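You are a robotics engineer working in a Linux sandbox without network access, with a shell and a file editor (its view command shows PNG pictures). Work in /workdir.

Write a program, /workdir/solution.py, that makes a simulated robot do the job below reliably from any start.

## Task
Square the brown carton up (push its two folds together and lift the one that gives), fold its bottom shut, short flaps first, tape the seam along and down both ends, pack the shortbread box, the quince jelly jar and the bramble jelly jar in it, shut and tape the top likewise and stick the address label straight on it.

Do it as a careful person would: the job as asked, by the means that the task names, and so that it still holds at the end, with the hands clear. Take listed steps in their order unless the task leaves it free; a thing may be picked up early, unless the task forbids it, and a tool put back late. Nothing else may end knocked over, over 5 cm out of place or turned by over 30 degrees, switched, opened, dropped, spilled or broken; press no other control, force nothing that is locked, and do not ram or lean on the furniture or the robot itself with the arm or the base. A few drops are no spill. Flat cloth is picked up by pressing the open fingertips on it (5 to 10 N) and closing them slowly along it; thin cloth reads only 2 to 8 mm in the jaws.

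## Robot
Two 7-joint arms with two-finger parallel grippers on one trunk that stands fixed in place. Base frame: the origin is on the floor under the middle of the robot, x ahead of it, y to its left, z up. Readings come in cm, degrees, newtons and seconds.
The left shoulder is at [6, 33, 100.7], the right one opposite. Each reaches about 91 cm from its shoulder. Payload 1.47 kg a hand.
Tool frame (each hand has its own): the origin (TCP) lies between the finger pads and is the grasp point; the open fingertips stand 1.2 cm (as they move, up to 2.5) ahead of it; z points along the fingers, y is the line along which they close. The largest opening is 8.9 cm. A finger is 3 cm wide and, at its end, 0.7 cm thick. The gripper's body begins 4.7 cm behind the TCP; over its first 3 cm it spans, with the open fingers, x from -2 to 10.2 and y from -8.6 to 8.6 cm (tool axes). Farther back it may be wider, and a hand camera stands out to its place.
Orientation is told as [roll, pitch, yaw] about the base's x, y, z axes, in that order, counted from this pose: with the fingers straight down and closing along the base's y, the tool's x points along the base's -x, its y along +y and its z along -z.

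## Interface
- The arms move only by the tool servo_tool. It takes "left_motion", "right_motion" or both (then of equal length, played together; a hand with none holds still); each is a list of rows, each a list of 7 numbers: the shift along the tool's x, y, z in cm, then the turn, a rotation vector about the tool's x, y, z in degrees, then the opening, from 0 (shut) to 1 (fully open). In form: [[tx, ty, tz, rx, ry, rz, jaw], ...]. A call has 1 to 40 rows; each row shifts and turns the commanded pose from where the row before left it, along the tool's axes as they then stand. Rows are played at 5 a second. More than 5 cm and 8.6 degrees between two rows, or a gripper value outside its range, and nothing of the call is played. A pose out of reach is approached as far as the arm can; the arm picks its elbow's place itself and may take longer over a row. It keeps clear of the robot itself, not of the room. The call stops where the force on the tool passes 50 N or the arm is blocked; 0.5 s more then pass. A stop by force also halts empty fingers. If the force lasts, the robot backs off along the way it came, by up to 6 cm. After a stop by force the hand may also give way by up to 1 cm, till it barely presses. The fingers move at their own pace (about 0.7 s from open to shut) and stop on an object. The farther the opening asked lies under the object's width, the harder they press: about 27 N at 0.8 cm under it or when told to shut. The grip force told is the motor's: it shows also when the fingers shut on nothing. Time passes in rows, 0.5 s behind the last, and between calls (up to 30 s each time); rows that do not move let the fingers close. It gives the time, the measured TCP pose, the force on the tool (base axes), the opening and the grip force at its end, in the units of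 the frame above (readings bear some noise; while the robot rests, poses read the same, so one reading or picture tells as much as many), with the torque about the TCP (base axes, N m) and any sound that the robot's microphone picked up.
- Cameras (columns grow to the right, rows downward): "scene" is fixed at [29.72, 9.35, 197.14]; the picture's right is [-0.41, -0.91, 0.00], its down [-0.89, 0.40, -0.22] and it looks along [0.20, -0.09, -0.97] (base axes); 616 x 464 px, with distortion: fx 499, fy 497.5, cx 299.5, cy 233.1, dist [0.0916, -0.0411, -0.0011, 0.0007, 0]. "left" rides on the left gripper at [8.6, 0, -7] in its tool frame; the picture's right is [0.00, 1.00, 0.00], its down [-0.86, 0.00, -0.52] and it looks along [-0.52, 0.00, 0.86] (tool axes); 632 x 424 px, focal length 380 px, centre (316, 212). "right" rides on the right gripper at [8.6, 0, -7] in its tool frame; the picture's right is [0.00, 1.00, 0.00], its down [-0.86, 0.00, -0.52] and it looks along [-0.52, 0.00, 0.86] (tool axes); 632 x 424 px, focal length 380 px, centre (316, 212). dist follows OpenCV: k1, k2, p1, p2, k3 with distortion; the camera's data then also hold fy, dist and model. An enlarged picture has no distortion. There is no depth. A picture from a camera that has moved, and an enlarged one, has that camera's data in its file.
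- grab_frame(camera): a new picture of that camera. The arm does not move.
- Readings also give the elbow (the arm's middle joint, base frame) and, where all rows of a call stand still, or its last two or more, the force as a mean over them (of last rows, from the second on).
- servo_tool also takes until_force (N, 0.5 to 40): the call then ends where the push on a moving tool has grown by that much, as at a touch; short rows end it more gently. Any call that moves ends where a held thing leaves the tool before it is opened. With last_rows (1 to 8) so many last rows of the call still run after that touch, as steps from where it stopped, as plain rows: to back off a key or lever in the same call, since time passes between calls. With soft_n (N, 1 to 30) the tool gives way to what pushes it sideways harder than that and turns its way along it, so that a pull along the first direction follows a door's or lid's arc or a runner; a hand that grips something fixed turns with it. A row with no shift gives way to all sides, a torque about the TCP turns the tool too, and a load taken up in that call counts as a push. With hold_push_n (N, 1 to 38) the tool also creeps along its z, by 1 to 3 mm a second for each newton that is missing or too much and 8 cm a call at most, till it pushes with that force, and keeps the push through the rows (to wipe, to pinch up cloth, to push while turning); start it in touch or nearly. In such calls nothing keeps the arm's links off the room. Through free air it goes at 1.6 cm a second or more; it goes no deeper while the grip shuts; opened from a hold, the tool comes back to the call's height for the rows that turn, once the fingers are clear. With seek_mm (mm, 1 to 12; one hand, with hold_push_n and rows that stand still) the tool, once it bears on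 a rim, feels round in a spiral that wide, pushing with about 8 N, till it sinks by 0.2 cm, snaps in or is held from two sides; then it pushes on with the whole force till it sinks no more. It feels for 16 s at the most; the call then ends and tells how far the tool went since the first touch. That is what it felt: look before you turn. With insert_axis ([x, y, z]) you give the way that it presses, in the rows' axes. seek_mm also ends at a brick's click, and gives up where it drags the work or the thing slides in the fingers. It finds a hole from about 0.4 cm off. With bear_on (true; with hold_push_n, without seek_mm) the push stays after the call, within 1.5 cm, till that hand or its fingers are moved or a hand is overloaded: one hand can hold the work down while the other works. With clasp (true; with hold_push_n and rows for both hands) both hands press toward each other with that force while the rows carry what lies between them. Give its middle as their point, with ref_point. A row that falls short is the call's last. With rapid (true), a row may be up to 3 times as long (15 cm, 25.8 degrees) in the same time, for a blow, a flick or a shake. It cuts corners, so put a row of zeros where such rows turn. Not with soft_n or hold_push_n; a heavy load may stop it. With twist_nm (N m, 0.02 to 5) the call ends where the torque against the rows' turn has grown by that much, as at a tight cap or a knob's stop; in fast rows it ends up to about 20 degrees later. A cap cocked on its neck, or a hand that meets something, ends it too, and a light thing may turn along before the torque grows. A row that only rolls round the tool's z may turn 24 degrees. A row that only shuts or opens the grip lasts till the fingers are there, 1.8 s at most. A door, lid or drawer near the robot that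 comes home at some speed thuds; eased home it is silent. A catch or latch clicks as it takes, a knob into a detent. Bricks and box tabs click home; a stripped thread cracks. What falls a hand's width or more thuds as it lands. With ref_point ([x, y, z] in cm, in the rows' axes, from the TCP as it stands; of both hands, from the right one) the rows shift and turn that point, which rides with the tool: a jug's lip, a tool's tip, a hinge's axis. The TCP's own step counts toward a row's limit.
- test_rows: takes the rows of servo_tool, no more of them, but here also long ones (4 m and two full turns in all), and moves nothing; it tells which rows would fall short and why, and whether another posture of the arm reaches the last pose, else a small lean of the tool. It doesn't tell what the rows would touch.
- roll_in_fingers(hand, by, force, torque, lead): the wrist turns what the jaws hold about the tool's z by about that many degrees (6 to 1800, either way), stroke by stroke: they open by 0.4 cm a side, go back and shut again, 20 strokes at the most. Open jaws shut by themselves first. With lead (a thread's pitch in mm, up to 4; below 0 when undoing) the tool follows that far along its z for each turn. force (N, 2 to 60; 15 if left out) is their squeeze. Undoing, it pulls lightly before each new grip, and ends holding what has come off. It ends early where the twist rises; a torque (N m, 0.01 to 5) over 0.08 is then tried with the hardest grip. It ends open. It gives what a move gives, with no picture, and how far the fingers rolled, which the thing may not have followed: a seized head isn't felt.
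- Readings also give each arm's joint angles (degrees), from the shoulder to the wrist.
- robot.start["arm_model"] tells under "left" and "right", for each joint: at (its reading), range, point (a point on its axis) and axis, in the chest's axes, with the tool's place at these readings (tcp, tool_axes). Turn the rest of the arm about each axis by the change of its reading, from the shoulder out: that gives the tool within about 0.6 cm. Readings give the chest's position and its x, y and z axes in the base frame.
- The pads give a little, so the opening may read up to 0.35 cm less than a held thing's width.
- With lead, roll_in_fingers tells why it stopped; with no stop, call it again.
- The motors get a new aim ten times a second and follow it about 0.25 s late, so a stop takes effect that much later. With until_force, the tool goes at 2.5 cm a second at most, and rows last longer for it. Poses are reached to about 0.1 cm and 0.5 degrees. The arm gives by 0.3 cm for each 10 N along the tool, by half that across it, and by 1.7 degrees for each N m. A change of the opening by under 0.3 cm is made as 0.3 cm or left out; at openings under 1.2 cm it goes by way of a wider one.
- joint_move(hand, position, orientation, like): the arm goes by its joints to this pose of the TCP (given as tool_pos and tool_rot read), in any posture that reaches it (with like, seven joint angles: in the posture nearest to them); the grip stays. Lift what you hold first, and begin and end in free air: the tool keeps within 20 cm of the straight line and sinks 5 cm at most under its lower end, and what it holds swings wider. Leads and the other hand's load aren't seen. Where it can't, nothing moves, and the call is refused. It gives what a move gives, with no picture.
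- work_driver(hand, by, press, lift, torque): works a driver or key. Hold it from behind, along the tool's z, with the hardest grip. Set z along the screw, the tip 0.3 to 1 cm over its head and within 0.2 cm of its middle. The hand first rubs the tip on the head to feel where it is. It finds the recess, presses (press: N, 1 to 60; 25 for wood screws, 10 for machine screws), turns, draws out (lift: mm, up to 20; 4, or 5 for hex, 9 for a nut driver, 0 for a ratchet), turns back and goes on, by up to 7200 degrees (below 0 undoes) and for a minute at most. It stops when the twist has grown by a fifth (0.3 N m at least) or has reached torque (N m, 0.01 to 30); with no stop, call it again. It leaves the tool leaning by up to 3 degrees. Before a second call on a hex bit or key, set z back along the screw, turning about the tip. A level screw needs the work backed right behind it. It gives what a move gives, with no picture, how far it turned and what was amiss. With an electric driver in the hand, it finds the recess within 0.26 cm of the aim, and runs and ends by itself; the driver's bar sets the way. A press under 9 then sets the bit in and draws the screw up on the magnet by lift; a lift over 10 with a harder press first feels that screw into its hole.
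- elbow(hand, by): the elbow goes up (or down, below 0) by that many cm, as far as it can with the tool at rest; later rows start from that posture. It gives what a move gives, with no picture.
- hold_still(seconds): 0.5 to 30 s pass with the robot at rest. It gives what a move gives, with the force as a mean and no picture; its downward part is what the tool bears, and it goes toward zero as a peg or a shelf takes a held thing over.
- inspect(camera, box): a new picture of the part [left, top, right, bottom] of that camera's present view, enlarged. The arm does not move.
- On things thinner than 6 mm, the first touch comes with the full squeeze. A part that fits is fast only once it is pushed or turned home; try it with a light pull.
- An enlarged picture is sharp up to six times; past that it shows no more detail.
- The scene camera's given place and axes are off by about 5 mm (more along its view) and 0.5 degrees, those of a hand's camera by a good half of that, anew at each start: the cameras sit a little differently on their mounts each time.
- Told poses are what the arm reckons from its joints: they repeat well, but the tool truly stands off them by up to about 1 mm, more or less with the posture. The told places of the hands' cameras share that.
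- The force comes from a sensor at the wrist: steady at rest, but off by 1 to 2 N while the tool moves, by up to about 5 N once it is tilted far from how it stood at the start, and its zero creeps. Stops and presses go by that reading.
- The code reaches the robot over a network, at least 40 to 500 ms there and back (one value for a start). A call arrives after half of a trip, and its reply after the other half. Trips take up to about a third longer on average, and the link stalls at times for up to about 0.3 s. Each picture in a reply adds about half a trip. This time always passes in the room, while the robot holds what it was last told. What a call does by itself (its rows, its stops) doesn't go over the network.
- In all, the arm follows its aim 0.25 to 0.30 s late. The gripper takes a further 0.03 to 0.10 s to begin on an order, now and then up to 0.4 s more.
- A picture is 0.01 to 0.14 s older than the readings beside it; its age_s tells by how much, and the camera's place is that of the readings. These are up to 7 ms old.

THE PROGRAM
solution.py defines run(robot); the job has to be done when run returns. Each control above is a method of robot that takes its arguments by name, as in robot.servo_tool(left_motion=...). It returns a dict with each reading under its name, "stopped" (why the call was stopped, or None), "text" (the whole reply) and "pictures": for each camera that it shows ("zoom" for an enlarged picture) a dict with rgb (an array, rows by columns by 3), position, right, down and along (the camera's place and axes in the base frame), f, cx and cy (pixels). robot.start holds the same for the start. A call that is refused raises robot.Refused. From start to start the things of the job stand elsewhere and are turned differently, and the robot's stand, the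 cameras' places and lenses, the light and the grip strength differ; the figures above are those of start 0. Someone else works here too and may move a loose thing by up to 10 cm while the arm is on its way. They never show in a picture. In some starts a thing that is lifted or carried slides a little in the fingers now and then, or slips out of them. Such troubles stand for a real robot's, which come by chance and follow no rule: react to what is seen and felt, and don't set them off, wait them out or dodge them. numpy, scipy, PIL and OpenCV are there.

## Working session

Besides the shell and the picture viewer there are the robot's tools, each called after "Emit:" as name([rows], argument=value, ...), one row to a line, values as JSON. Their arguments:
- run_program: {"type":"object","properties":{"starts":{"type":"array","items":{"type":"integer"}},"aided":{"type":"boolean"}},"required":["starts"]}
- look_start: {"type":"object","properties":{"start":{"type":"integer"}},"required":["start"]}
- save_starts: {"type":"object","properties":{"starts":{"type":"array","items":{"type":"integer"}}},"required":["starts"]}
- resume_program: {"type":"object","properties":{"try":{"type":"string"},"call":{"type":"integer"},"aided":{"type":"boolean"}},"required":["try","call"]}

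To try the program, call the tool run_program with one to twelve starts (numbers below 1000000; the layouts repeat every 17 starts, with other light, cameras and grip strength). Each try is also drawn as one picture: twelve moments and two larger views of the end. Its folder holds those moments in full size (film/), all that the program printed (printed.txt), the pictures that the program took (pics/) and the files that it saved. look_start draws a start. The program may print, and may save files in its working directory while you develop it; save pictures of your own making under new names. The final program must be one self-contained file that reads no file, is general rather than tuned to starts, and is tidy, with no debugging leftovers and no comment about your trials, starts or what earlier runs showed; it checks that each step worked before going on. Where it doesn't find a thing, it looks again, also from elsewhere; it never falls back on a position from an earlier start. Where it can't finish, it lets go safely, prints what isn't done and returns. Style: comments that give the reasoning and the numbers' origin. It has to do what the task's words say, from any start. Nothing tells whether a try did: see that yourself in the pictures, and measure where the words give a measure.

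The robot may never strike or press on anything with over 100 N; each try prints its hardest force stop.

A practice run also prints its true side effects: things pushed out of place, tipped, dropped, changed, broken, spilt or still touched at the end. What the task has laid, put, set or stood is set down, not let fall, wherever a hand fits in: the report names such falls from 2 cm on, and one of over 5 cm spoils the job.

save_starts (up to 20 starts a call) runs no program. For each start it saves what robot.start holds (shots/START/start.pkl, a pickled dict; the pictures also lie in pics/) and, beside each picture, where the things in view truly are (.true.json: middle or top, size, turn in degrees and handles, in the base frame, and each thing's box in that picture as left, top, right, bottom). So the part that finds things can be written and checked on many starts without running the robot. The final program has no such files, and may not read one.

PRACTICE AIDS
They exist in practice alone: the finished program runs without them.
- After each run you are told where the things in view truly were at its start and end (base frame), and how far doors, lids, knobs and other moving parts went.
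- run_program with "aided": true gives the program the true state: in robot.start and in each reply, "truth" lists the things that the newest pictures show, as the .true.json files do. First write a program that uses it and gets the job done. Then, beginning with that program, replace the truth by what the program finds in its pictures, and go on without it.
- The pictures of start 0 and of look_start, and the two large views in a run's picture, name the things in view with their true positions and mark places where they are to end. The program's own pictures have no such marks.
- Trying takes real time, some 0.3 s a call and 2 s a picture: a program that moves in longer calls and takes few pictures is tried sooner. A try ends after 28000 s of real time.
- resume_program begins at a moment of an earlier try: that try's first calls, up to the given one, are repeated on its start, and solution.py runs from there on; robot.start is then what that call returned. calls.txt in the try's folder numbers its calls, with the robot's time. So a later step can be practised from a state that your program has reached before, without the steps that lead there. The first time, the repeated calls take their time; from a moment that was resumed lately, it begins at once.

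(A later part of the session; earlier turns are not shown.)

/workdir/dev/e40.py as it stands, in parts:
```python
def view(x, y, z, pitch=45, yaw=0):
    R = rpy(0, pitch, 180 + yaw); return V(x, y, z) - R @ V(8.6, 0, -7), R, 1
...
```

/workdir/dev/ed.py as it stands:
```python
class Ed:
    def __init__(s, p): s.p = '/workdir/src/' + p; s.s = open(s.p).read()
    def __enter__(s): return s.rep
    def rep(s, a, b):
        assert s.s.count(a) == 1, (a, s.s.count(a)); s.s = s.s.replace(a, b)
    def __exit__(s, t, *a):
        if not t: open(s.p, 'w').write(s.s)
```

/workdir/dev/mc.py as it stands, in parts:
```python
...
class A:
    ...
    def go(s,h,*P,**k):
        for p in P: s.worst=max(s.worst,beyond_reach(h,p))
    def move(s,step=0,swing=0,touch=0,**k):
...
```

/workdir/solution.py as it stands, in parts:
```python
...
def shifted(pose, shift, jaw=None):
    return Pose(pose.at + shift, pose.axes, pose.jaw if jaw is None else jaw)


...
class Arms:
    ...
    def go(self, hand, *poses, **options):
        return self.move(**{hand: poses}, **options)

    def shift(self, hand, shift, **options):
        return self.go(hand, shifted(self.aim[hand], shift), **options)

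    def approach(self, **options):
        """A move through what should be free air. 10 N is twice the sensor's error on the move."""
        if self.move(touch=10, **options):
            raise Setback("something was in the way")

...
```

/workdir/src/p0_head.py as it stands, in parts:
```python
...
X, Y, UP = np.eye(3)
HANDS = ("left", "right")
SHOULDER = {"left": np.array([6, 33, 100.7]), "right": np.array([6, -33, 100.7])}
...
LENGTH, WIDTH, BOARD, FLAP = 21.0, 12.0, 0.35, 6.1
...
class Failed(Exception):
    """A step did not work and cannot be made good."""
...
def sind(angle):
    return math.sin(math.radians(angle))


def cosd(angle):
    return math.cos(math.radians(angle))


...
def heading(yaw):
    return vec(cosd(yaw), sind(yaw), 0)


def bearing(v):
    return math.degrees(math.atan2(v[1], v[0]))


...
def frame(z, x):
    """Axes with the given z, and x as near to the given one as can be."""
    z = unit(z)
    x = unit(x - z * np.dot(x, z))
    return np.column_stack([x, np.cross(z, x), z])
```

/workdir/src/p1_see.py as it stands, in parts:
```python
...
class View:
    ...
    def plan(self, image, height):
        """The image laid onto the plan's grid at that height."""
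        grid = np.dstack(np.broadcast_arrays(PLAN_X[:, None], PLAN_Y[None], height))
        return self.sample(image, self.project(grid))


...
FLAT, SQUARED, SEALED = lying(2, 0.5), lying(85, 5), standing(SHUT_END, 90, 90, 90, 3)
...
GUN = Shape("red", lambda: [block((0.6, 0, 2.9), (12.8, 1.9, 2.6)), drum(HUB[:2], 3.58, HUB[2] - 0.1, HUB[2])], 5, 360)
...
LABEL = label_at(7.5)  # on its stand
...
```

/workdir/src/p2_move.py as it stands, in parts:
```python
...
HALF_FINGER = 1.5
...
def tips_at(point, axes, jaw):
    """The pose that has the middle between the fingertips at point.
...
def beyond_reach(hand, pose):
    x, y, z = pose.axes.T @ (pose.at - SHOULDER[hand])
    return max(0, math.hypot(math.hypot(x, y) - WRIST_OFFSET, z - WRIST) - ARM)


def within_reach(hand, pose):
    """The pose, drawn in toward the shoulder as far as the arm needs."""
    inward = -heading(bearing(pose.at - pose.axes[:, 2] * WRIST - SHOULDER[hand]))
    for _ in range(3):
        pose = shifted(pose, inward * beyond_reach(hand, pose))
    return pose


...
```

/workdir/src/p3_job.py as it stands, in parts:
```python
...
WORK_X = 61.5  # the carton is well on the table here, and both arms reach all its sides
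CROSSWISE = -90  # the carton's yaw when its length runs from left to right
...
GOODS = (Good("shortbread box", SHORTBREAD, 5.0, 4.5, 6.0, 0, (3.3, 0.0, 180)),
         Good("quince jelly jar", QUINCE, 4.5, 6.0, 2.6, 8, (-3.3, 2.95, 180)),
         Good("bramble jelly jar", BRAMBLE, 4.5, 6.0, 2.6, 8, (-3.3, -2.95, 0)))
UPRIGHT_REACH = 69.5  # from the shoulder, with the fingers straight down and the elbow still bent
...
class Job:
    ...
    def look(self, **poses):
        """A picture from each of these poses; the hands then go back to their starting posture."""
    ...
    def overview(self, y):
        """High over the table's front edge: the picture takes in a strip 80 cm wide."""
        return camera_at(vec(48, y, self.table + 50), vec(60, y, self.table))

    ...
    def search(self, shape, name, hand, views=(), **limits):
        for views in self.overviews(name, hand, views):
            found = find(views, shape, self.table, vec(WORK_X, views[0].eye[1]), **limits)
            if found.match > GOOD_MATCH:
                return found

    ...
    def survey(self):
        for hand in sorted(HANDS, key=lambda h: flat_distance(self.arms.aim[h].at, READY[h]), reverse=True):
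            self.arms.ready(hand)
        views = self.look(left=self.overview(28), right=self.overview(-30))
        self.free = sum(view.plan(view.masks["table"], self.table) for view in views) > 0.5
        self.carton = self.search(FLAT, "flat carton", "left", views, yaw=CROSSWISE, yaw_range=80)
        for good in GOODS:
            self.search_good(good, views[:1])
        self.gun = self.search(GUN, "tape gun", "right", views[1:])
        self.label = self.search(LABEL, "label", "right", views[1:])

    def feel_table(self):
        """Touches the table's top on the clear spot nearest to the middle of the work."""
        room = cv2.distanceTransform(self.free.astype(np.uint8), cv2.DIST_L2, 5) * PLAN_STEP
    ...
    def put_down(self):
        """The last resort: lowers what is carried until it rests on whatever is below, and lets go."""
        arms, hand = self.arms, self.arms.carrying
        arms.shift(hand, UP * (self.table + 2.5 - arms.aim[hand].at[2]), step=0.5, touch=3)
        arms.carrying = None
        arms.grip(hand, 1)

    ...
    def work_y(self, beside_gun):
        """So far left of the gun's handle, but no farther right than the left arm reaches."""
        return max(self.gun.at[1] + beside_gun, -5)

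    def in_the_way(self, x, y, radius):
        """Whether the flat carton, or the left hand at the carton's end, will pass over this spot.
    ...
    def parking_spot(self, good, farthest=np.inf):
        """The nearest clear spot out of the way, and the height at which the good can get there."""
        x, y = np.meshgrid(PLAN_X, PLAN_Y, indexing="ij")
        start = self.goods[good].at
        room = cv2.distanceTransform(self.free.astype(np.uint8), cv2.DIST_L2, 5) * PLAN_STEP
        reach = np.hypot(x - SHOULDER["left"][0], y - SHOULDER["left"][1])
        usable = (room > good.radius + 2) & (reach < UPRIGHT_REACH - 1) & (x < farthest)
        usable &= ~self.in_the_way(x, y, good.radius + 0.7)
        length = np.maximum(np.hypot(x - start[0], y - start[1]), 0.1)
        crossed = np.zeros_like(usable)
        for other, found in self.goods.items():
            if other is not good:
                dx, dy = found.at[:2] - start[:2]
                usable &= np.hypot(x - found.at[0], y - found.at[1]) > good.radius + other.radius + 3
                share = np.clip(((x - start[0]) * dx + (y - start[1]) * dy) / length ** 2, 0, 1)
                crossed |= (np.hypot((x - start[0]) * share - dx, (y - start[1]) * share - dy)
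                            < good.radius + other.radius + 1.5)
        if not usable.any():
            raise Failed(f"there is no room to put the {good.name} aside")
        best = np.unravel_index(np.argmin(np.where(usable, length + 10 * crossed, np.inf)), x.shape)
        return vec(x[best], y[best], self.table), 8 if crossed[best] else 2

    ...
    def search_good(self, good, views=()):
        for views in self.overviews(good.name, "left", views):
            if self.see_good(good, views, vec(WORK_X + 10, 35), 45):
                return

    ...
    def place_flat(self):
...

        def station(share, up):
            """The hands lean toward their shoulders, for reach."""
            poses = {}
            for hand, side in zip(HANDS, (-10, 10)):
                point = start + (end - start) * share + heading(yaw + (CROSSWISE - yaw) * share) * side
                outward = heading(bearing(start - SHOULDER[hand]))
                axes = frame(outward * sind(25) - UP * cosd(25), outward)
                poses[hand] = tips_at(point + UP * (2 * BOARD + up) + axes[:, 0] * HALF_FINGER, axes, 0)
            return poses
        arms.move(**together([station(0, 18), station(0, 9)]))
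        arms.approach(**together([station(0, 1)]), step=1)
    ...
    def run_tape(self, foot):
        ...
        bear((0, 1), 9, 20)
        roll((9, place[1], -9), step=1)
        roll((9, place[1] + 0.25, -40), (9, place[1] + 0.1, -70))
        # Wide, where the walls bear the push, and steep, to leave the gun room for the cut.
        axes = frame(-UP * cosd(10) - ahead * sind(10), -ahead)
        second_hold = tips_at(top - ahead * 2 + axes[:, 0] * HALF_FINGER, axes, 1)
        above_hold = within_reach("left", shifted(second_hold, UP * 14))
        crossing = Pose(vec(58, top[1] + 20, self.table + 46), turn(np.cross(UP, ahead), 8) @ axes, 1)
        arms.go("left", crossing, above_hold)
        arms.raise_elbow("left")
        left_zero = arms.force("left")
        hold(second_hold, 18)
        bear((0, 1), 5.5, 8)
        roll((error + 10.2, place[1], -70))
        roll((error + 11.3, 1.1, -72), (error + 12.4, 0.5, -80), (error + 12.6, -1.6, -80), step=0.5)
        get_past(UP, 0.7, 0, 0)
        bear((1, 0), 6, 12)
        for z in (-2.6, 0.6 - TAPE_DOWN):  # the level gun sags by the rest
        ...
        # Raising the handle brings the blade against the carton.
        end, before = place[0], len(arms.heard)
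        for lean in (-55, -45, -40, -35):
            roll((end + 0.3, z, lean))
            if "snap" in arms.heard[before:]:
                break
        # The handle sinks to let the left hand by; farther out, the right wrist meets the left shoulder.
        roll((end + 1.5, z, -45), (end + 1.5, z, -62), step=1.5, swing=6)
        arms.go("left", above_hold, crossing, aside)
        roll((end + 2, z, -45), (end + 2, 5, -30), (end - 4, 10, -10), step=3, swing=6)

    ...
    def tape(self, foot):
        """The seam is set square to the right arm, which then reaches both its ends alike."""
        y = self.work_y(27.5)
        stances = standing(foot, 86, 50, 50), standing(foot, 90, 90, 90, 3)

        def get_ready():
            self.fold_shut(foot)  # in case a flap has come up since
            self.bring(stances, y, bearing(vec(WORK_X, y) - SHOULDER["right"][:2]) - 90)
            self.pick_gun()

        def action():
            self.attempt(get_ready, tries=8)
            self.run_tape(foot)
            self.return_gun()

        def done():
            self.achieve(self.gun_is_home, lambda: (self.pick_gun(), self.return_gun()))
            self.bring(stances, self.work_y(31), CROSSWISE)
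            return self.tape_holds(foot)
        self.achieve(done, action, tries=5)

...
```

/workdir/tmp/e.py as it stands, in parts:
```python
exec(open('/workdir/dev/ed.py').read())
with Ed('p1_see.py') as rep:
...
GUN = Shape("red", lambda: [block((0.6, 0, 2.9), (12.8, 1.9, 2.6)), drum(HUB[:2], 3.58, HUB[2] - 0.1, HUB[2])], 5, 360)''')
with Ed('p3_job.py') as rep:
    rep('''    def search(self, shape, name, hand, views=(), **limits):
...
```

```bash
cd /workdir; cp -r src tmp/src_105; python - <<'E'
exec(open('/workdir/dev/ed.py').read())
with Ed('p3_job.py') as rep:
    rep('''        self.free = sum(view.plan(view.masks["table"], self.table) for view in views) > 0.5
        self.carton = self.search(FLAT, "flat carton", "left", views, yaw=CROSSWISE, yaw_range=80)
        for good in GOODS:
            self.search_good(good, views[:1])
        self.gun = self.search(GUN, "tape gun", "right", views[1:])
        self.label = self.search(LABEL, "label", "right", views[1:])
''','''        self.carton = self.search(FLAT, "flat carton", "left", views, yaw=CROSSWISE, yaw_range=80)
        for good in GOODS:
            self.search_good(good, views[:1])
        self.gun = self.search(GUN, "tape gun", "right", views[1:])
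        self.label = self.search(LABEL, "label", "right", views[1:])
        views += self.look(left=self.overview(self.work_y(31) + 42))  # where the goods can be put aside
        self.free = sum(view.plan(view.masks["table"], self.table) for view in views) > 0.5
''')
    rep('''        usable = (room > good.radius + 2) & (reach < UPRIGHT_REACH - 1) & (x < farthest)
        usable &= ~self.in_the_way(x, y, good.radius + 0.7)
''','''        spare = room - good.radius - 2  # 2 cm from edges and 3 from other goods leave room for the fingers
''')
    rep('''                usable &= np.hypot(x - found.at[0], y - found.at[1]) > good.radius + other.radius + 3
''','''                spare = np.minimum(spare, np.hypot(x - dx - start[0], y - dy - start[1]) - good.radius - other.radius - 3)
''')
    rep('''        crossed = np.zeros_like(usable)
''','''        crossed = np.zeros(x.shape, bool)
''')
    rep('''        if not usable.any():
            raise Failed(f"there is no room to put the {good.name} aside")
        best = np.unravel_index(np.argmin(np.where(usable, length + 10 * crossed, np.inf)), x.shape)
''','''        usable = (spare > -2) & (reach < UPRIGHT_REACH - 1) & (x < farthest) & ~self.in_the_way(x, y, good.radius + 0.7)
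        if not usable.any():
            raise Failed(f"there is no room to put the {good.name} aside")
        cost = length + 10 * crossed + 200 * np.maximum(0, -spare)  # a tight spot only if there is no other
        best = np.unravel_index(np.argmin(np.where(usable, cost, np.inf)), x.shape)
''')
    rep('''        def station(share, up):
            """The hands lean toward their shoulders, for reach."""
            poses = {}
            for hand, side in zip(HANDS, (-10, 10)):
                point = start + (end - start) * share + heading(yaw + (CROSSWISE - yaw) * share) * side
                outward = heading(bearing(start - SHOULDER[hand]))
                axes = frame(outward * sind(25) - UP * cosd(25), outward)
                poses[hand] = tips_at(point + UP * (2 * BOARD + up) + axes[:, 0] * HALF_FINGER, axes, 0)
            return poses
''','''        def touch(hand, share, up, lean):
            side = -10 if hand == "left" else 10
            point = start + (end - start) * share + heading(yaw + (CROSSWISE - yaw) * share) * side
            outward = heading(bearing(start - SHOULDER[hand]))
            axes = frame(outward * sind(lean) - UP * cosd(lean), outward)
            return tips_at(point + UP * (2 * BOARD + up) + axes[:, 0] * HALF_FINGER, axes, 0)
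        # The hands lean toward their shoulders as far as their reach needs.
        leans = {hand: min(range(25, 51, 5), key=lambda lean: sum(
            beyond_reach(hand, touch(hand, share, 0, lean)) for share in (0, 1))) for hand in HANDS}

        def station(share, up):
            return {hand: within_reach(hand, touch(hand, share, up, leans[hand])) for hand in HANDS}
''')
E
src/mk final; sed -i 's/^VIEW=69/VIEW=200/' dev/mc.py; sed -i 's/^rng=/import solution; solution.within_reach=lambda h,p:p\nrng=/; s/for p in P: s.worst=max(s.worst,beyond_reach(h,p))/for p in P: s.worst=max(s.worst,beyond_reach(h,p)*(p.at[2]<82))/' dev/mc.py; python dev/mc.py
```

```text
-40 {'o put the shortbread box aside': 44, 'ut the bramble jelly jar aside': 2} flat reach short: share>0.5 0.15 max 4.0
-35 {'o put the shortbread box aside': 11} flat reach short: share>0.5 0.02 max 0.6
-30 {} flat reach short: share>0.5 0.00 max 0.0
-25 {} flat reach short: share>0.5 0.00 max 0.0
-20 {} flat reach short: share>0.5 0.00 max 0.0
-15 {} flat reach short: share>0.5 0.00 max 0.0
-10 {} flat reach short: share>0.5 0.00 max 0.0
-5 {} flat reach short: share>0.5 0.00 max 0.0
0 {} flat reach short: share>0.5 0.00 max 0.0
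5 {} flat reach short: share>0.5 0.00 max 0.0
10 {} flat reach short: share>0.5 0.00 max 0.0
15 {} flat reach short: share>0.5 0.00 max 0.0
20 {} flat reach short: share>0.5 0.00 max 0.0
25 {'o put the shortbread box aside': 21} flat reach short: share>0.5 0.02 max 1.6
```

```bash
cd /workdir; cat > src/x11.py <<'E'
Job.work_y = lambda self, b: max(self.gun.at[1] + 10 + b, -5)
E
src/mk x11.py
```

```text
(no output)
```

Emit:
run_program(starts=[126,134])

```text
start 126: the program ran to its end; ended at 687 s after 328 calls; force stops 2, the hardest at 50 N; side effects: parcel gun on the floor; picture: runs/106_start126/film.png
truly, at the start (base frame, cm): brown carton middle [61.8, 20.3, 74.2], turned -75.0 degrees; shortbread box middle [75.4, 40.4, 76.2], turned -26.0 degrees; brown carton inside top [58.0, 19.3, 80.3], turned -75.0 degrees; quince jelly jar middle [62.7, 39.0, 77.0], turned -6.0 degrees; bramble jelly jar middle [57.9, 55.7, 77.0], turned -175.0 degrees; address label middle [66.7, -32.0, 81.5], turned -125.0 degrees; brown carton back bottom flap middle [57.5, 6.8, 75.0], turned to 0.0 degrees (shut 90.0, open 0.0); brown carton back wall middle [64.9, 8.8, 75.0], turned to 178.0 degrees (shut 90.0, open 0.0); brown carton front bottom flap middle [54.4, 18.4, 74.2], turned to 0.0 degrees (shut 90.0, open 0.0); brown carton left bottom flap middle [53.6, 22.8, 74.8], turned to 0.0 degrees (shut 90.0, open 0.0); brown carton back top flap middle [72.3, 10.8, 75.0], turned to 0.0 degrees (shut 90.0, open 0.0); red tape gun middle [71.9, -13.8, 76.9], turned 5.0 degrees; brown carton left wall middle [60.6, 24.7, 74.8], turned to 2.0 degrees (shut 90.0, open 0.0); brown carton left top flap middle [67.6, 26.6, 74.8], turned to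 0.0 degrees (shut 90.0, open 0.0); brown carton front top flap middle [69.2, 22.3, 74.2], turned to 0.0 degrees (shut 90.0, open 0.0)
truly, at the end (base frame, cm): brown carton middle [57.0, 17.3, 84.6], turned -45.0 degrees; shortbread box middle [67.1, 63.8, 76.2], turned -26.0 degrees; brown carton inside top [61.4, 21.7, 88.6], turned -45.0 degrees; quince jelly jar middle [69.9, 46.4, 77.0], turned -5.0 degrees; bramble jelly jar middle [58.0, 56.4, 77.0], turned -175.0 degrees; address label middle [66.7, -32.0, 81.5], turned -125.0 degrees; brown carton left bottom flap middle [56.0, 27.1, 88.8], turned to 89.9 degrees (shut 90.0, open 0.0); brown carton back bottom flap middle [63.6, 23.9, 89.2], turned to 90.3 degrees (shut 90.0, open 0.0); brown carton front bottom flap middle [59.2, 19.5, 89.2], turned to 90.3 degrees (shut 90.0, open 0.0); brown carton left wall middle [53.8, 29.2, 84.6], turned to 89.7 degrees (shut 90.0, open 0.0); brown carton back wall middle [65.7, 26.1, 84.6], turned to 90.3 degrees (shut 90.0, open 0.0); brown carton right bottom flap middle [66.8, 16.4, 88.8], turned to 89.9 degrees (shut 90.0, open 0.0); brown carton left top flap middle [53.8, 29.2, 77.4], turned to 0.0 degrees (shut 90.0, open 0.0); brown carton right wall middle [69.0, 14.2, 84.6], turned to 89.7 degrees (shut 90.0, open 0.0); brown carton back top flap middle [65.7, 26.1, 77.0], turned to 0.4 degrees (shut 90.0, open 0.0); brown carton front top flap middle [57.0, 17.4, 77.0], turned to 0.4 degrees (shut 90.0, open 0.0)
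truly, parts that move: brown carton back bottom flap turns from 90 (shut) to 0 (open) degrees: 0 at the start, 0 to 91.2 on the way, 90.3 at the end; brown carton back wall turns from 90 (shut) to 0 (open) degrees: 178 at the start, 45 to 178 on the way, 90.3 at the end; brown carton front bottom flap turns from 90 (shut) to 0 (open) degrees: 0 at the start, 0 to 90.5 on the way, 90.3 at the end; brown carton left bottom flap turns from 90 (shut) to 0 (open) degrees: 0 at the start, 0 to 114.7 on the way, 89.9 at the end; brown carton back top flap turns from 90 (shut) to 0 (open) degrees: 0 at the start, -3.5 to 1.4 on the way, 0.4 at the end; brown carton left wall turns from 90 (shut) to 0 (open) degrees: 2 at the start, 2 to 135 on the way, 89.7 at the end; brown carton left top flap turns from 90 (shut) to 0 (open) degrees: 0 at the start, 0 to 0 on the way, 0 at the end; brown carton front top flap turns from 90 (shut) to 0 (open) degrees: 0 at the start, -0.6 to 2.7 on the way, 0.4 at the end
Stopped, since the right arm finds no way: it found no way there; nothing moved. Not done: taping the bottom, packing, folding the top, taping the top, sticking the label on.

start 134: the program ran to its end; ended at 1009 s after 431 calls; force stops 2, the hardest at 50 N; side effects: parcel gun on the floor; picture: runs/106_start134/film.png
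truly, at the start (base frame, cm): brown carton middle [69.1, 20.0, 74.2], turned -120.0 degrees; shortbread box middle [74.0, 40.6, 76.2], turned 155.0 degrees; brown carton inside top [65.7, 22.0, 80.3], turned -120.0 degrees; quince jelly jar middle [59.2, 42.4, 77.0], turned -111.0 degrees; bramble jelly jar middle [63.5, 53.9, 77.0], turned 61.0 degrees; address label middle [73.9, -29.9, 81.5], turned -111.0 degrees; brown carton right bottom flap middle [54.6, 9.3, 74.4], turned to -0.0 degrees (shut 90.0, open 0.0); brown carton back bottom flap middle [56.5, 13.4, 75.0], turned to 0.0 degrees (shut 90.0, open 0.0); brown carton right wall middle [60.9, 5.7, 74.4], turned to 2.0 degrees (shut 90.0, open 0.0); brown carton back wall middle [63.2, 9.6, 75.0], turned to 178.0 degrees (shut 90.0, open 0.0); brown carton right top flap middle [67.2, 2.1, 74.4], turned to -0.0 degrees (shut 90.0, open 0.0); brown carton back top flap middle [69.8, 5.8, 75.0], turned to 0.0 degrees (shut 90.0, open 0.0); brown carton left bottom flap middle [65.1, 27.5, 74.8], turned to 0.0 degrees (shut 90.0, open 0.0); brown carton front bottom flap middle [62.5, 23.8, 74.2], turned to 0.0 degrees (shut 90.0, open 0.0); red tape gun middle [71.9, -13.8, 76.9], turned 5.0 degrees
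truly, at the end (base frame, cm): brown carton middle [56.6, 16.7, 84.6], turned -47.0 degrees; shortbread box middle [65.1, 67.5, 76.2], turned 153.0 degrees; brown carton inside top [61.1, 20.9, 88.6], turned -47.0 degrees; quince jelly jar middle [71.3, 51.9, 77.0], turned -110.0 degrees; bramble jelly jar middle [63.5, 55.9, 77.0], turned 61.0 degrees; address label middle [73.9, -29.9, 81.5], turned -111.0 degrees; brown carton left bottom flap middle [55.9, 26.5, 88.8], turned to 89.9 degrees (shut 90.0, open 0.0); brown carton back bottom flap middle [63.4, 23.0, 89.2], turned to 90.3 degrees (shut 90.0, open 0.0); brown carton front bottom flap middle [58.9, 18.8, 89.2], turned to 90.3 degrees (shut 90.0, open 0.0); brown carton left wall middle [53.9, 28.7, 84.6], turned to 89.7 degrees (shut 90.0, open 0.0); brown carton back wall middle [65.7, 25.1, 84.6], turned to 90.3 degrees (shut 90.0, open 0.0); brown carton right bottom flap middle [66.4, 15.4, 88.8], turned to 89.9 degrees (shut 90.0, open 0.0); brown carton left top flap middle [53.9, 28.7, 77.4], turned to 0.1 degrees (shut 90.0, open 0.0); brown carton right wall middle [68.5, 13.1, 84.6], turned to 89.7 degrees (shut 90.0, open 0.0); brown carton back top flap middle [65.7, 25.1, 77.0], turned to 0.3 degrees (shut 90.0, open 0.0); brown carton front top flap middle [56.7, 16.7, 77.0], turned to 0.8 degrees (shut 90.0, open 0.0)
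truly, parts that move: brown carton right bottom flap turns from 90 (shut) to 0 (open) degrees: -0 at the start, -0 to 112.9 on the way, 89.9 at the end; brown carton back bottom flap turns from 90 (shut) to 0 (open) degrees: 0 at the start, 0 to 91.6 on the way, 90.3 at the end; brown carton right wall turns from 90 (shut) to 0 (open) degrees: 2 at the start, 2 to 90.1 on the way, 89.7 at the end; brown carton back wall turns from 90 (shut) to 0 (open) degrees: 178 at the start, 45 to 178 on the way, 90.3 at the end; brown carton right top flap turns from 90 (shut) to 0 (open) degrees: -0 at the start, -0 to -0 on the way, -0 at the end; brown carton back top flap turns from 90 (shut) to 0 (open) degrees: 0 at the start, -3 to 1.8 on the way, 0.3 at the end; brown carton left bottom flap turns from 90 (shut) to 0 (open) degrees: 0 at the start, 0 to 114.8 on the way, 89.9 at the end; brown carton front bottom flap turns from 90 (shut) to 0 (open) degrees: 0 at the start, 0 to 90.5 on the way, 90.3 at the end
Stopped, since the right arm finds no way: it found no way there; nothing moved. Not done: taping the bottom, packing, folding the top, taping the top, sticking the label on.
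```

```bash
cd /workdir; grep -n "run_tape\|!!\|bear\|hold:" runs/106_start126/log.txt | tail -42 | cut -c1-330; echo; grep -n "run_tape\|!!\|bear\|hold:" runs/106_start134/log.txt | tail -12 | cut -c1-330
```

```text
291:218 [476] run_tape:1639 L 54.9,28.4,108.3 F 1,-1,-0 w8.9 j -69,-30,51,124,64,69,95
292:219 [477] run_tape:1639 L 54.9,28.4,108.3 F 0,-1,-0 w4.5 j -69,-30,51,124,64,69,95
293:220 [479] hold:1629 L 54.9,28.3,97.4 F 1,-1,-0 w4.5 j -71,-22,62,135,72,53,83
294:221 [480] hold:1630 L 55.0,28.4,94.1 F 0,-0,5 w4.5 j -73,-16,66,137,74,46,79
295:222 [481] hold:1631 L 55.1,28.4,92.5 F -0,-1,10 w4.5 j -75,-13,70,137,74,42,76
296:223 [482] hold:1632 L 55.1,28.4,92.2 F -1,-1,11 w4.5 j -76,-12,71,137,74,41,76
297:224 [483] hold:1632 L 55.1,28.4,92.0 F -1,-1,13 w4.6 j -76,-12,72,137,74,41,76
298:225 [484] hold:1632 L 55.1,28.4,92.0 F -2,-1,15 w4.6 j -76,-11,72,137,74,40,76
299:226 [485] hold:1633 L 55.0,28.5,92.0 F 1,-1,14 w4.6 j -76,-12,71,138,75,41,75
300:227 [488] run_tape:1642 R 66.2,-12.9,106.1 F -1,0,-4 w2.2 j -35,41,64,130,0,-60,-37
303:229 [491] run_tape:1647 R 84.4,-1.1,104.4 F -0,0,-3 w2.2 j -17,85,83,70,-24,-8,-24
304:230 [493] run_tape:1648 R 85.8,-1.8,92.6 F -0,-0,-3 w2.2 j -15,96,86,64,-16,-5,-17
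305:231 [494] run_tape:1649 R 84.7,-0.6,92.7 F -0,-0,-4 w2.2 j -15,95,84,68,-15,-8,-16
306:232 [495] bear:1619 R 84.4,-0.4,92.7 F 1,-2,-3 w2.2 j -15,95,84,69,-15,-9,-16
307:233 [496] bear:1619 R 84.3,-0.4,92.8 F 3,-4,-3 w2.2 j -15,94,84,69,-15,-9,-16 heard: rip
308:234 [497] bear:1619 R 84.2,-0.3,92.7 F 4,-4,-3 w2.2 j -15,94,84,69,-15,-10,-16
309:235 [498] run_tape:1653 R 83.8,-0.6,94.5 F 2,-3,-4 w2.2 j -17,98,89,72,-19,-11,-19 heard: rip
310:236 [499] bear:1619 R 83.7,-0.7,94.6 F 4,-4,-4 w2.2 j -17,98,89,72,-19,-11,-19
311:237 [500] run_tape:1657 R 83.6,-0.6,96.1 F 3,-5,-3 w2.2 j -17,97,90,73,-19,-11,-18 heard: rip
312:238 [505] run_tape:1661 R 81.7,1.6,101.8 F -1,-0,-3 w2.2 j -17,86,83,78,-17,-15,-17 heard: rip
313:239 [510] run_tape:1663 R 70.9,12.2,111.5 F -1,0,3 w2.2 j -4,55,59,90,-7,-32,-37 heard: rip, rip
314:240 [511] bear:1619 R 70.9,12.2,111.5 F -1,-0,5 w2.2 j -4,55,59,90,-7,-32,-37
315:241 [514] run_tape:1666 R 64.2,18.6,111.8 F -1,-1,6 w2.2 j 10,47,49,93,4,-40,-46 heard: rip, rip
316:242 [516] run_tape:1666 R 60.0,22.9,111.8 F 0,-1,5 w2.2 j 20,46,46,92,12,-43,-49 heard: rip, rip
317:243 [518] run_tape:1672 L 52.9,30.2,97.9 F 1,-1,-0 w4.5 j -69,-26,56,138,72,58,81 stopped in row 3 (left hand): the held thing left the tool
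318:244 [523] run_tape:1672 L 52.0,71.7,112.1 F -0,-0,-0 w4.5 j -83,17,47,81,-0,71,-39 R 59.8,23.2,111.8 F -1,-0,4 w2.2 j 20,46,46,91,12,-43,-49
319:245 [525] run_tape:1674 R 54.8,28.1,111.8 F -0,-1,4 w2.2 j 31,47,42,86,21,-46,-55 heard: rip
320:246 [533] run_tape:1675 R 42.1,40.9,100.6 F -1,-0,-0 w2.2 j 78,67,-6,59,48,-43,-103 heard: rip
321:247 [536] run_tape:1681 L 57.5,44.6,119.2 F 0,-0,-0 w8.8 j -83,16,77,78,-2,86,-48 left hand out of reach, approached as far as the arm can: row 8 (row 8: the arm would meet the other arm; short by 3.0 cm and 4.0 degrees)
322:248 [537] run_tape:1681 L 57.9,42.6,118.8 F 0,-0,-0 w8.8 j -83,18,81,79,-5,86,-46 left hand out of reach, approached as far as the arm can: row 1 (row 1: the arm would meet the other arm; short by 1.0 cm and 1.0 degrees)
323:249 [538] run_tape:1681 L 57.9,42.5,118.7 F 0,-0,-0 w8.8 j -83,17,81,79,-5,86,-46 left hand out of reach, approached as far as the arm can: row 1 (row 1: the arm would meet the other arm; short by 2.0 cm and 1.0 degrees)
324:!!  Setback the arm met something or fell short ['action:1744', 'run_tape:1681', 'go:569', 'move:559']
368:!!  Setback the right arm finds no way: it found no way there; nothing moved ['find_gun:1431', 'search_gun:1450', 'look:738', 'travel:612']
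402:!!  Setback the right arm finds no way: it found no way there; nothing moved ['find_gun:1431', 'search_gun:1450', 'look:738', 'travel:612']
436:!!  Setback the right arm finds no way: it found no way there; nothing moved ['find_gun:1431', 'search_gun:1450', 'look:738', 'travel:612']
470:!!  Setback the right arm finds no way: it found no way there; nothing moved ['find_gun:1431', 'search_gun:1450', 'look:738', 'travel:612']
472:!!  Failed the right arm finds no way: it found no way there; nothing moved ['attempt:835', 'done:1748', 'achieve:820', 'attempt:840']

434:338 [806] run_tape:1666 R 60.0,22.0,111.6 F 2,-1,3 w2.2 j 18,46,48,93,12,-45,-50 heard: rip, rip
435:339 [808] run_tape:1672 L 52.8,29.3,97.7 F -2,0,-1 w4.4 j -68,-26,55,138,72,58,81 stopped in row 3 (left hand): the held thing left the tool
436:340 [812] run_tape:1672 L 52.0,70.8,112.2 F -1,1,-1 w4.4 j -81,16,45,82,2,71,-40 R 59.8,22.3,111.6 F 0,-0,3 w2.2 j 18,46,47,93,13,-45,-50
437:341 [814] run_tape:1674 R 54.9,27.2,111.7 F 1,-1,4 w2.2 j 30,47,44,88,21,-48,-56 heard: rip
438:342 [822] run_tape:1675 R 42.4,40.1,100.2 F 1,-0,-0 w2.2 j 74,65,2,61,43,-47,-106 heard: rip
439:343 [827] run_tape:1681 L 63.9,18.5,105.0 F -0,0,-0 w8.8 j -39,65,106,80,-68,99,2 the left forearm leant on something, up to 8 N
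440:!!  Setback the arm met something or fell short ['action:1744', 'run_tape:1681', 'go:569', 'move:559']
484:!!  Setback the right arm finds no way: it found no way there; nothing moved ['find_gun:1431', 'search_gun:1450', 'look:738', 'travel:612']
521:!!  Setback the right arm finds no way: it found no way there; nothing moved ['find_gun:1431', 'search_gun:1450', 'look:738', 'travel:612']
558:!!  Setback the right arm finds no way: it found no way there; nothing moved ['find_gun:1431', 'search_gun:1450', 'look:738', 'travel:612']
595:!!  Setback the right arm finds no way: it found no way there; nothing moved ['find_gun:1431', 'search_gun:1450', 'look:738', 'travel:612']
597:!!  Failed the right arm finds no way: it found no way there; nothing moved ['attempt:835', 'done:1748', 'achieve:820', 'attempt:840']
```

```bash
cd /workdir; sed -n 324,368p runs/106_start126/log.txt | grep -v "FIT card" | cut -c1-300 | head -32; echo;  sed -n 440,452p runs/106_start134/log.txt | cut -c1-300; echo; src/sm 106 | cut -c1-250 | head -30; echo; grep "run_tape\|hold:" runs/105_start134/log.txt | sed -n 18,48p | cut -c1-220
```

```text
!!  Setback the arm met something or fell short ['action:1744', 'run_tape:1681', 'go:569', 'move:559']
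250 REFUSED joint_move ['stand_aside:746', 'withdraw:857'] it found no way there; nothing moved
251 [540] stand_aside:746 L 55.0,30.9,112.0 F 0,-0,-0 w8.8 j -114,19,121,106,-6,70,-34
252 REFUSED joint_move ['stand_aside:746', 'withdraw:857'] it found no way there; nothing moved
253 [541] stand_aside:746 L 55.0,30.9,112.0 F -0,-1,0 w8.8 j -114,-8,110,88,8,89,-46
254 REFUSED joint_move ['stand_aside:746', 'withdraw:857'] it found no way there; nothing moved
255 [544] return_gun:1582 R 42.0,35.6,115.3 F -1,1,-3 w2.2 j 92,42,-30,86,40,-33,-73 heard: snap stopped in row 8 (right hand): the force on the tool passed its limit at 50 N (the readings are from after the stop); the commanded pose is now the me
256 [546] return_gun:1582 R 41.4,29.8,116.1 F -1,-1,-3 w2.2 j 83,28,-20,105,21,-44,-55 stopped in row 6 (right hand): the force on the tool passed its limit at 50 N (the readings are from after the stop); the commanded pose is now the me
257 [548] put_down:865 R 41.7,29.7,112.2 F -1,0,-4 w2.2 j 82,32,-19,106,22,-48,-53 stopped in row 9 (right hand): the force on the tool changed by as much as was asked; the commanded pose now lies on the row's line, as far along as t
258 [550] put_down:867 R 41.7,29.6,112.3 F -1,-1,1 w8.9 j 82,32,-19,106,21,-49,-53 heard: thud
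259 [554] withdraw:860 L 55.0,31.0,106.0 F -0,-0,-0 w8.8 j -2,2,5,99,-0,79,2
260 [558] withdraw:860 R 55.0,-30.9,106.0 F -0,0,0 w8.9 j 7,2,-4,99,0,78,2
261 [562] find_gun:1426 R 61.5,-16.3,97.1 F -0,0,0 w8.9 j 15,21,2,89,-1,70,-168
262 PIC v262_right find_gun:1427
   FIT red lv5.0 [] -> [70.0, -29.5] -22.4 [] m0.00
263 [568] overviews:757 R 46.7,-30.0,113.0 F -0,1,-0 w8.9 j 10,-45,-4,147,-13,34,14
264 PIC v264_right overviews:757
265 [570] overviews:757 R 55.0,-31.1,106.0 F -0,0,-0 w8.9 j 3,2,-1,99,0,79,2
   FIT gun lv2.9 [0.0, 0.0, 3.0] -> [42.5, -7.5] 140.0 [0.0, 0.0, 2.9] m0.00
   FIT gun lv5.3 [-90.0, 22.0, 5.0] -> [43.0, -50.5] 166.0 [-90.0, 22.0, 5.4] m0.00
   FIT gun lv5.3 [-90.0, 0.0, 5.0] -> [41.5, -9.0] 136.0 [-90.0, 0.0, 5.4] m0.00
   FIT gun lv5.9 [90.0, 7.0, 6.0] -> [41.5, -50.5] -137.0 [90.0, 7.0, 5.9] m0.00
   FIT gun lv6.1 [90.0, -20.0, 6.0] -> [43.5, -51.0] 37.0 [90.0, -20.0, 6.1] m0.00
266 [574] overviews:757 R 46.9,-55.0,112.9 F -0,0,-0 w8.9 j -7,-32,-24,135,16,37,-42
267 PIC v267_right overviews:757
268 [577] overviews:757 R 55.0,-31.0,106.0 F 0,1,-0 w8.9 j 2,2,1,100,0,78,3
   FIT gun lv2.9 [0.0, 0.0, 3.0] -> [42.0, -32.5] 137.0 [0.0, 0.0, 2.9] m0.00
   FIT gun lv5.3 [-90.0, 22.0, 5.0] -> [43.5, -75.5] 163.0 [-90.0, 22.0, 5.4] m0.00
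   FIT gun lv5.3 [-90.0, 0.0, 5.0] -> [69.5, -57.5] 0.0 [-90.0, 0.0, 5.4] m0.00
   FIT gun lv5.9 [90.0, 7.0, 6.0] -> [76.5, -58.0] 0.0 [90.0, 7.0, 5.9] m0.00
   FIT gun lv6.1 [90.0, -20.0, 6.0] -> [75.5, -58.0] -3.0 [90.0, -20.0, 6.1] m0.00
269 [581] overviews:757 R 46.8,-7.9,113.1 F -1,1,0 w8.9 j -1,-31,34,132,-12,38,42

!!  Setback the arm met something or fell short ['action:1744', 'run_tape:1681', 'go:569', 'move:559']
344 [829] stand_aside:746 L 56.8,37.4,100.5 F 2,5,-1 w8.9 j -44,40,70,79,-45,108,-18 the left upper arm leant on something, up to 16 N heard: rip, snap stopped (right hand): the force on the tool passed its limit at 50 N (the readings are from after the stop); the commanded pose is now the measured 
345 [832] return_gun:1582 R 39.6,41.6,108.4 F 1,0,-3 w2.2 j 103,66,-56,75,46,-22,-63 right hand out of reach, approached as far as the arm can: row 4 (row 4: the arm would meet the other arm; short by 1.0 cm and 0.0 degrees) the left upper arm leant on something, up to 7 N stopped in row 4 (left han
346 [833] return_gun:1582 R 39.6,41.7,111.7 F 1,-0,-5 w2.2 j 104,63,-58,74,45,-18,-64 right hand out of reach, approached as far as the arm can: row 2 (row 2: the arm would meet the other arm; short by 3.7 cm and 0.0 degrees)
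347 [835] return_gun:1582 R 44.2,26.6,116.7 F -2,1,-8 w3.4 j 91,28,-35,109,17,-43,-41 stopped in row 8 (left hand): the force on the tool passed its limit at 50 N (the readings are from after the stop); the commanded pose is now the mea
348 [837] put_down:865 R 44.9,26.2,116.3 F -1,-0,-4 w3.4 j 92,29,-36,109,21,-44,-43 stopped in row 4 (right hand): the force on the tool changed by as much as was asked; the commanded pose now lies on the row's line, as far along as t
349 [838] put_down:867 R 45.0,26.2,116.3 F 1,0,-1 w8.8 j 92,29,-36,109,20,-44,-43 heard: thud
350 [841] withdraw:860 L 55.0,31.0,105.9 F -0,0,-0 w8.8 j -2,2,4,99,0,79,2 heard: thud
351 [844] withdraw:860 R 55.0,-31.1,106.0 F 0,0,-1 w8.8 j 7,2,-5,99,0,79,2
352 [848] find_gun:1426 R 61.9,-16.5,97.1 F 1,0,-1 w8.8 j 14,22,3,88,-1,70,-168
353 PIC v353_right find_gun:1427
   FIT red lv5.0 [] -> [73.5, -8.5] 44.6 [] m0.00
354 [854] overviews:757 R 46.9,-30.1,112.9 F 1,-0,-1 w8.8 j 0,-45,4,148,-1,32,6

126 (L7) 328 calls {'park': 6, 'place_flat': 1, 'tumble': 1, 'fold_short_flaps': 1, 'fold_long_flaps': 1} | s3@247 out of reach; s3@247 would meet; s3@248 out of reach; s3@248 would meet; s3@249 out of reach; s3@249 would meet; s3@249 the arm met som
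134 (L15) 431 calls {'park': 6, 'place_flat': 1, 'tumble': 1, 'fold_short_flaps': 1, 'fold_long_flaps': 1} | s3@250 leant on; s3@250 the arm met something or fell short [move:559]; s3 snap; s3@343 leant on; s3@343 the arm met something or fell short 

208 [496] run_tape:1661 R 63.7,7.7,111.6 F 1,-1,4 w2.2 j -6,38,54,113,3,-49,-41 heard: rip, rip
209 [498] run_tape:1661 R 60.0,12.4,111.5 F 1,-1,6 w2.2 j 3,38,54,111,12,-53,-47 heard: rip, rip
211 [501] run_tape:1667 L 53.9,20.4,97.8 F -1,-1,-0 w4.4 j -67,-29,66,134,76,57,84 stopped in row 3 (left hand): the held thing left the tool
212 [506] run_tape:1667 L 52.0,60.9,111.9 F -1,0,-1 w4.4 j -77,-2,40,100,14,66,-40 R 60.0,12.5,111.5 F 0,-0,5 w2.2 j 2,38,54,111,12,-52,-46
213 [508] run_tape:1669 R 55.5,17.9,111.5 F 0,-1,4 w2.2 j 15,38,51,107,21,-56,-52 heard: rip
214 [516] run_tape:1670 R 44.3,32.1,100.4 F -0,-0,-1 w2.2 j 56,56,25,83,34,-64,-111 heard: rip
215 [520] run_tape:1676 L 63.8,8.4,105.0 F -0,0,-0 w8.9 j -15,32,53,74,-23,76,-16
217 [523] hold:1624 L 63.5,8.6,96.0 F -1,0,0 w8.9 j 1,26,25,89,-7,59,-25
218 [525] hold:1625 L 63.5,8.5,92.5 F -1,-0,0 w8.9 j 1,28,25,92,-8,54,-24
219 [526] hold:1626 L 63.5,8.6,90.8 F -0,0,1 w8.9 j 2,29,24,94,-8,52,-24
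220 [527] hold:1627 L 63.5,8.5,90.8 F -4,2,8 w8.9 j 2,29,24,94,-9,51,-24
221 [528] hold:1627 L 63.6,8.5,90.8 F -5,4,14 w8.9 j 2,29,24,94,-9,51,-24
222 [529] hold:1627 L 63.6,8.6,90.8 F -6,4,17 w8.9 j 1,29,24,94,-9,51,-24
223 [530] hold:1628 L 63.5,8.5,90.8 F 1,-2,14 w8.9 j 1,28,25,95,-8,50,-24
224 [531] hold:1629 L 63.5,8.5,90.8 F 0,-2,17 w8.9 j 1,28,25,95,-8,50,-25
226 [533] run_tape:1681 R 43.6,33.1,100.1 F -0,-1,1 w2.2 j 58,58,25,80,35,-64,-114 heard: rip
227 [538] run_tape:1682 R 41.2,36.0,94.4 F 0,-0,-5 w2.2 j 65,70,22,67,36,-64,-123
230 [541] run_tape:1686 R 41.3,35.6,93.4 F -3,5,-4 w2.2 j 64,70,22,68,35,-65,-120
231 [542] run_tape:1686 R 41.3,35.7,92.5 F -3,4,-4 w2.2 j 65,72,22,67,34,-65,-120 heard: rip
232 [546] run_tape:1691 R 44.4,32.1,100.2 F -0,0,-5 w2.2 j 54,58,30,82,32,-65,-99
233 [548] run_tape:1691 R 46.1,29.9,102.5 F 0,-0,-5 w2.2 j 46,54,36,88,29,-66,-91
234 [549] run_tape:1691 R 47.0,28.8,103.5 F 0,0,-5 w2.2 j 43,52,38,91,29,-65,-86
235 [550] run_tape:1691 R 47.9,27.6,104.4 F -1,2,-4 w2.2 j 40,51,40,93,28,-65,-81 heard: snap
236 [553] run_tape:1695 R 42.6,34.3,98.2 F 0,-0,-5 w2.2 j 59,63,27,75,34,-65,-106
237 [558] run_tape:1696 L 52.1,61.0,112.1 F -1,0,-1 w8.9 j -35,-1,-1,99,13,67,-39
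238 [561] run_tape:1697 R 56.0,17.4,120.1 F 1,0,-5 w2.2 j 13,28,53,102,32,-45,-59
464 [1120] run_tape:1634 L 55.8,18.4,102.5 F -2,-0,-0 w8.9 j -68,-29,66,127,72,60,92
465 [1122] run_tape:1634 L 55.8,18.4,102.5 F -2,-1,-0 w4.4 j -68,-29,66,127,72,60,92
466 [1123] hold:1624 L 55.8,18.4,91.7 F -2,-1,0 w4.4 j -83,-20,89,133,82,45,78
467 [1124] hold:1625 L 56.0,18.5,88.4 F -2,-1,4 w4.4 j -94,-23,101,133,89,45,71
468 [1126] hold:1626 L 56.1,18.4,86.8 F -2,-1,8 w4.5 j -98,-25,104,133,93,46,68
```

```bash
cd /workdir; python - <<'E'
exec(open('/workdir/dev/ed.py').read())
s=open('/workdir/src/p3_job.py').read()
a=s.index('        arms.go("left", crossing, above_hold)\n'); b=s.index('        arms.go("left", above_hold, crossing, aside)\n')
body=s[a:b]
new='        try:\n'+''.join('    '+l+'\n' for l in body.splitlines())+'''        finally:  # the arms are crossed: come what may, the left hand leaves the way it came
            crossed = arms.aim["left"].at[1] < crossing.at[1] - 8
            arms.go("left", *([above_hold, crossing] if crossed else []), aside)
'''
with Ed('p3_job.py') as rep:
    rep(body+'        arms.go("left", above_hold, crossing, aside)\n', new)
    rep('''        """The seam is set square to the right arm, which then reaches both its ends alike."""
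        y = self.work_y(27.5)
''','''        """The seam is set square to the right arm, which then reaches both its ends alike."""
        y = min(self.work_y(27.5), 14)  # farther left, the right wrist would end up against the left arm
''')
    rep('''        """The last resort: lowers what is carried until it rests on whatever is below, and lets go."""
        arms, hand = self.arms, self.arms.carrying
        arms.shift(hand, UP * (self.table + 2.5 - arms.aim[hand].at[2]), step=0.5, touch=3)
''','''        """The last resort: lowers what is carried over the table until it rests there, and lets go."""
        arms, hand = self.arms, self.arms.carrying
        arms.approach(**{hand: [shifted(arms.aim[hand], X * max(0, WORK_X - arms.aim[hand].at[0]))]})
        arms.shift(hand, UP * (self.table + 2.5 - arms.aim[hand].at[2]), step=0.5, touch=3)
''')
E
cat > src/x11.py <<'E'
Job.work_y = lambda self, b: max(self.gun.at[1] + 5 + b, -5)
E
sed -i 's/min(self.work_y(27.5), 14)/min(self.work_y(27.5), 17)/' src/p3_job.py; src/mk x11.py; sed -i 's/min(self.work_y(27.5), 17)/min(self.work_y(27.5), 14)/' src/p3_job.py; grep -n "work_y(27.5)" solution.py src/p3_job.py
```

```text
solution.py:1738:        y = min(self.work_y(27.5), 17)  # farther left, the right wrist would end up against the left arm
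src/p3_job.py:1112:        y = min(self.work_y(27.5), 14)  # farther left, the right wrist would end up against the left arm
```

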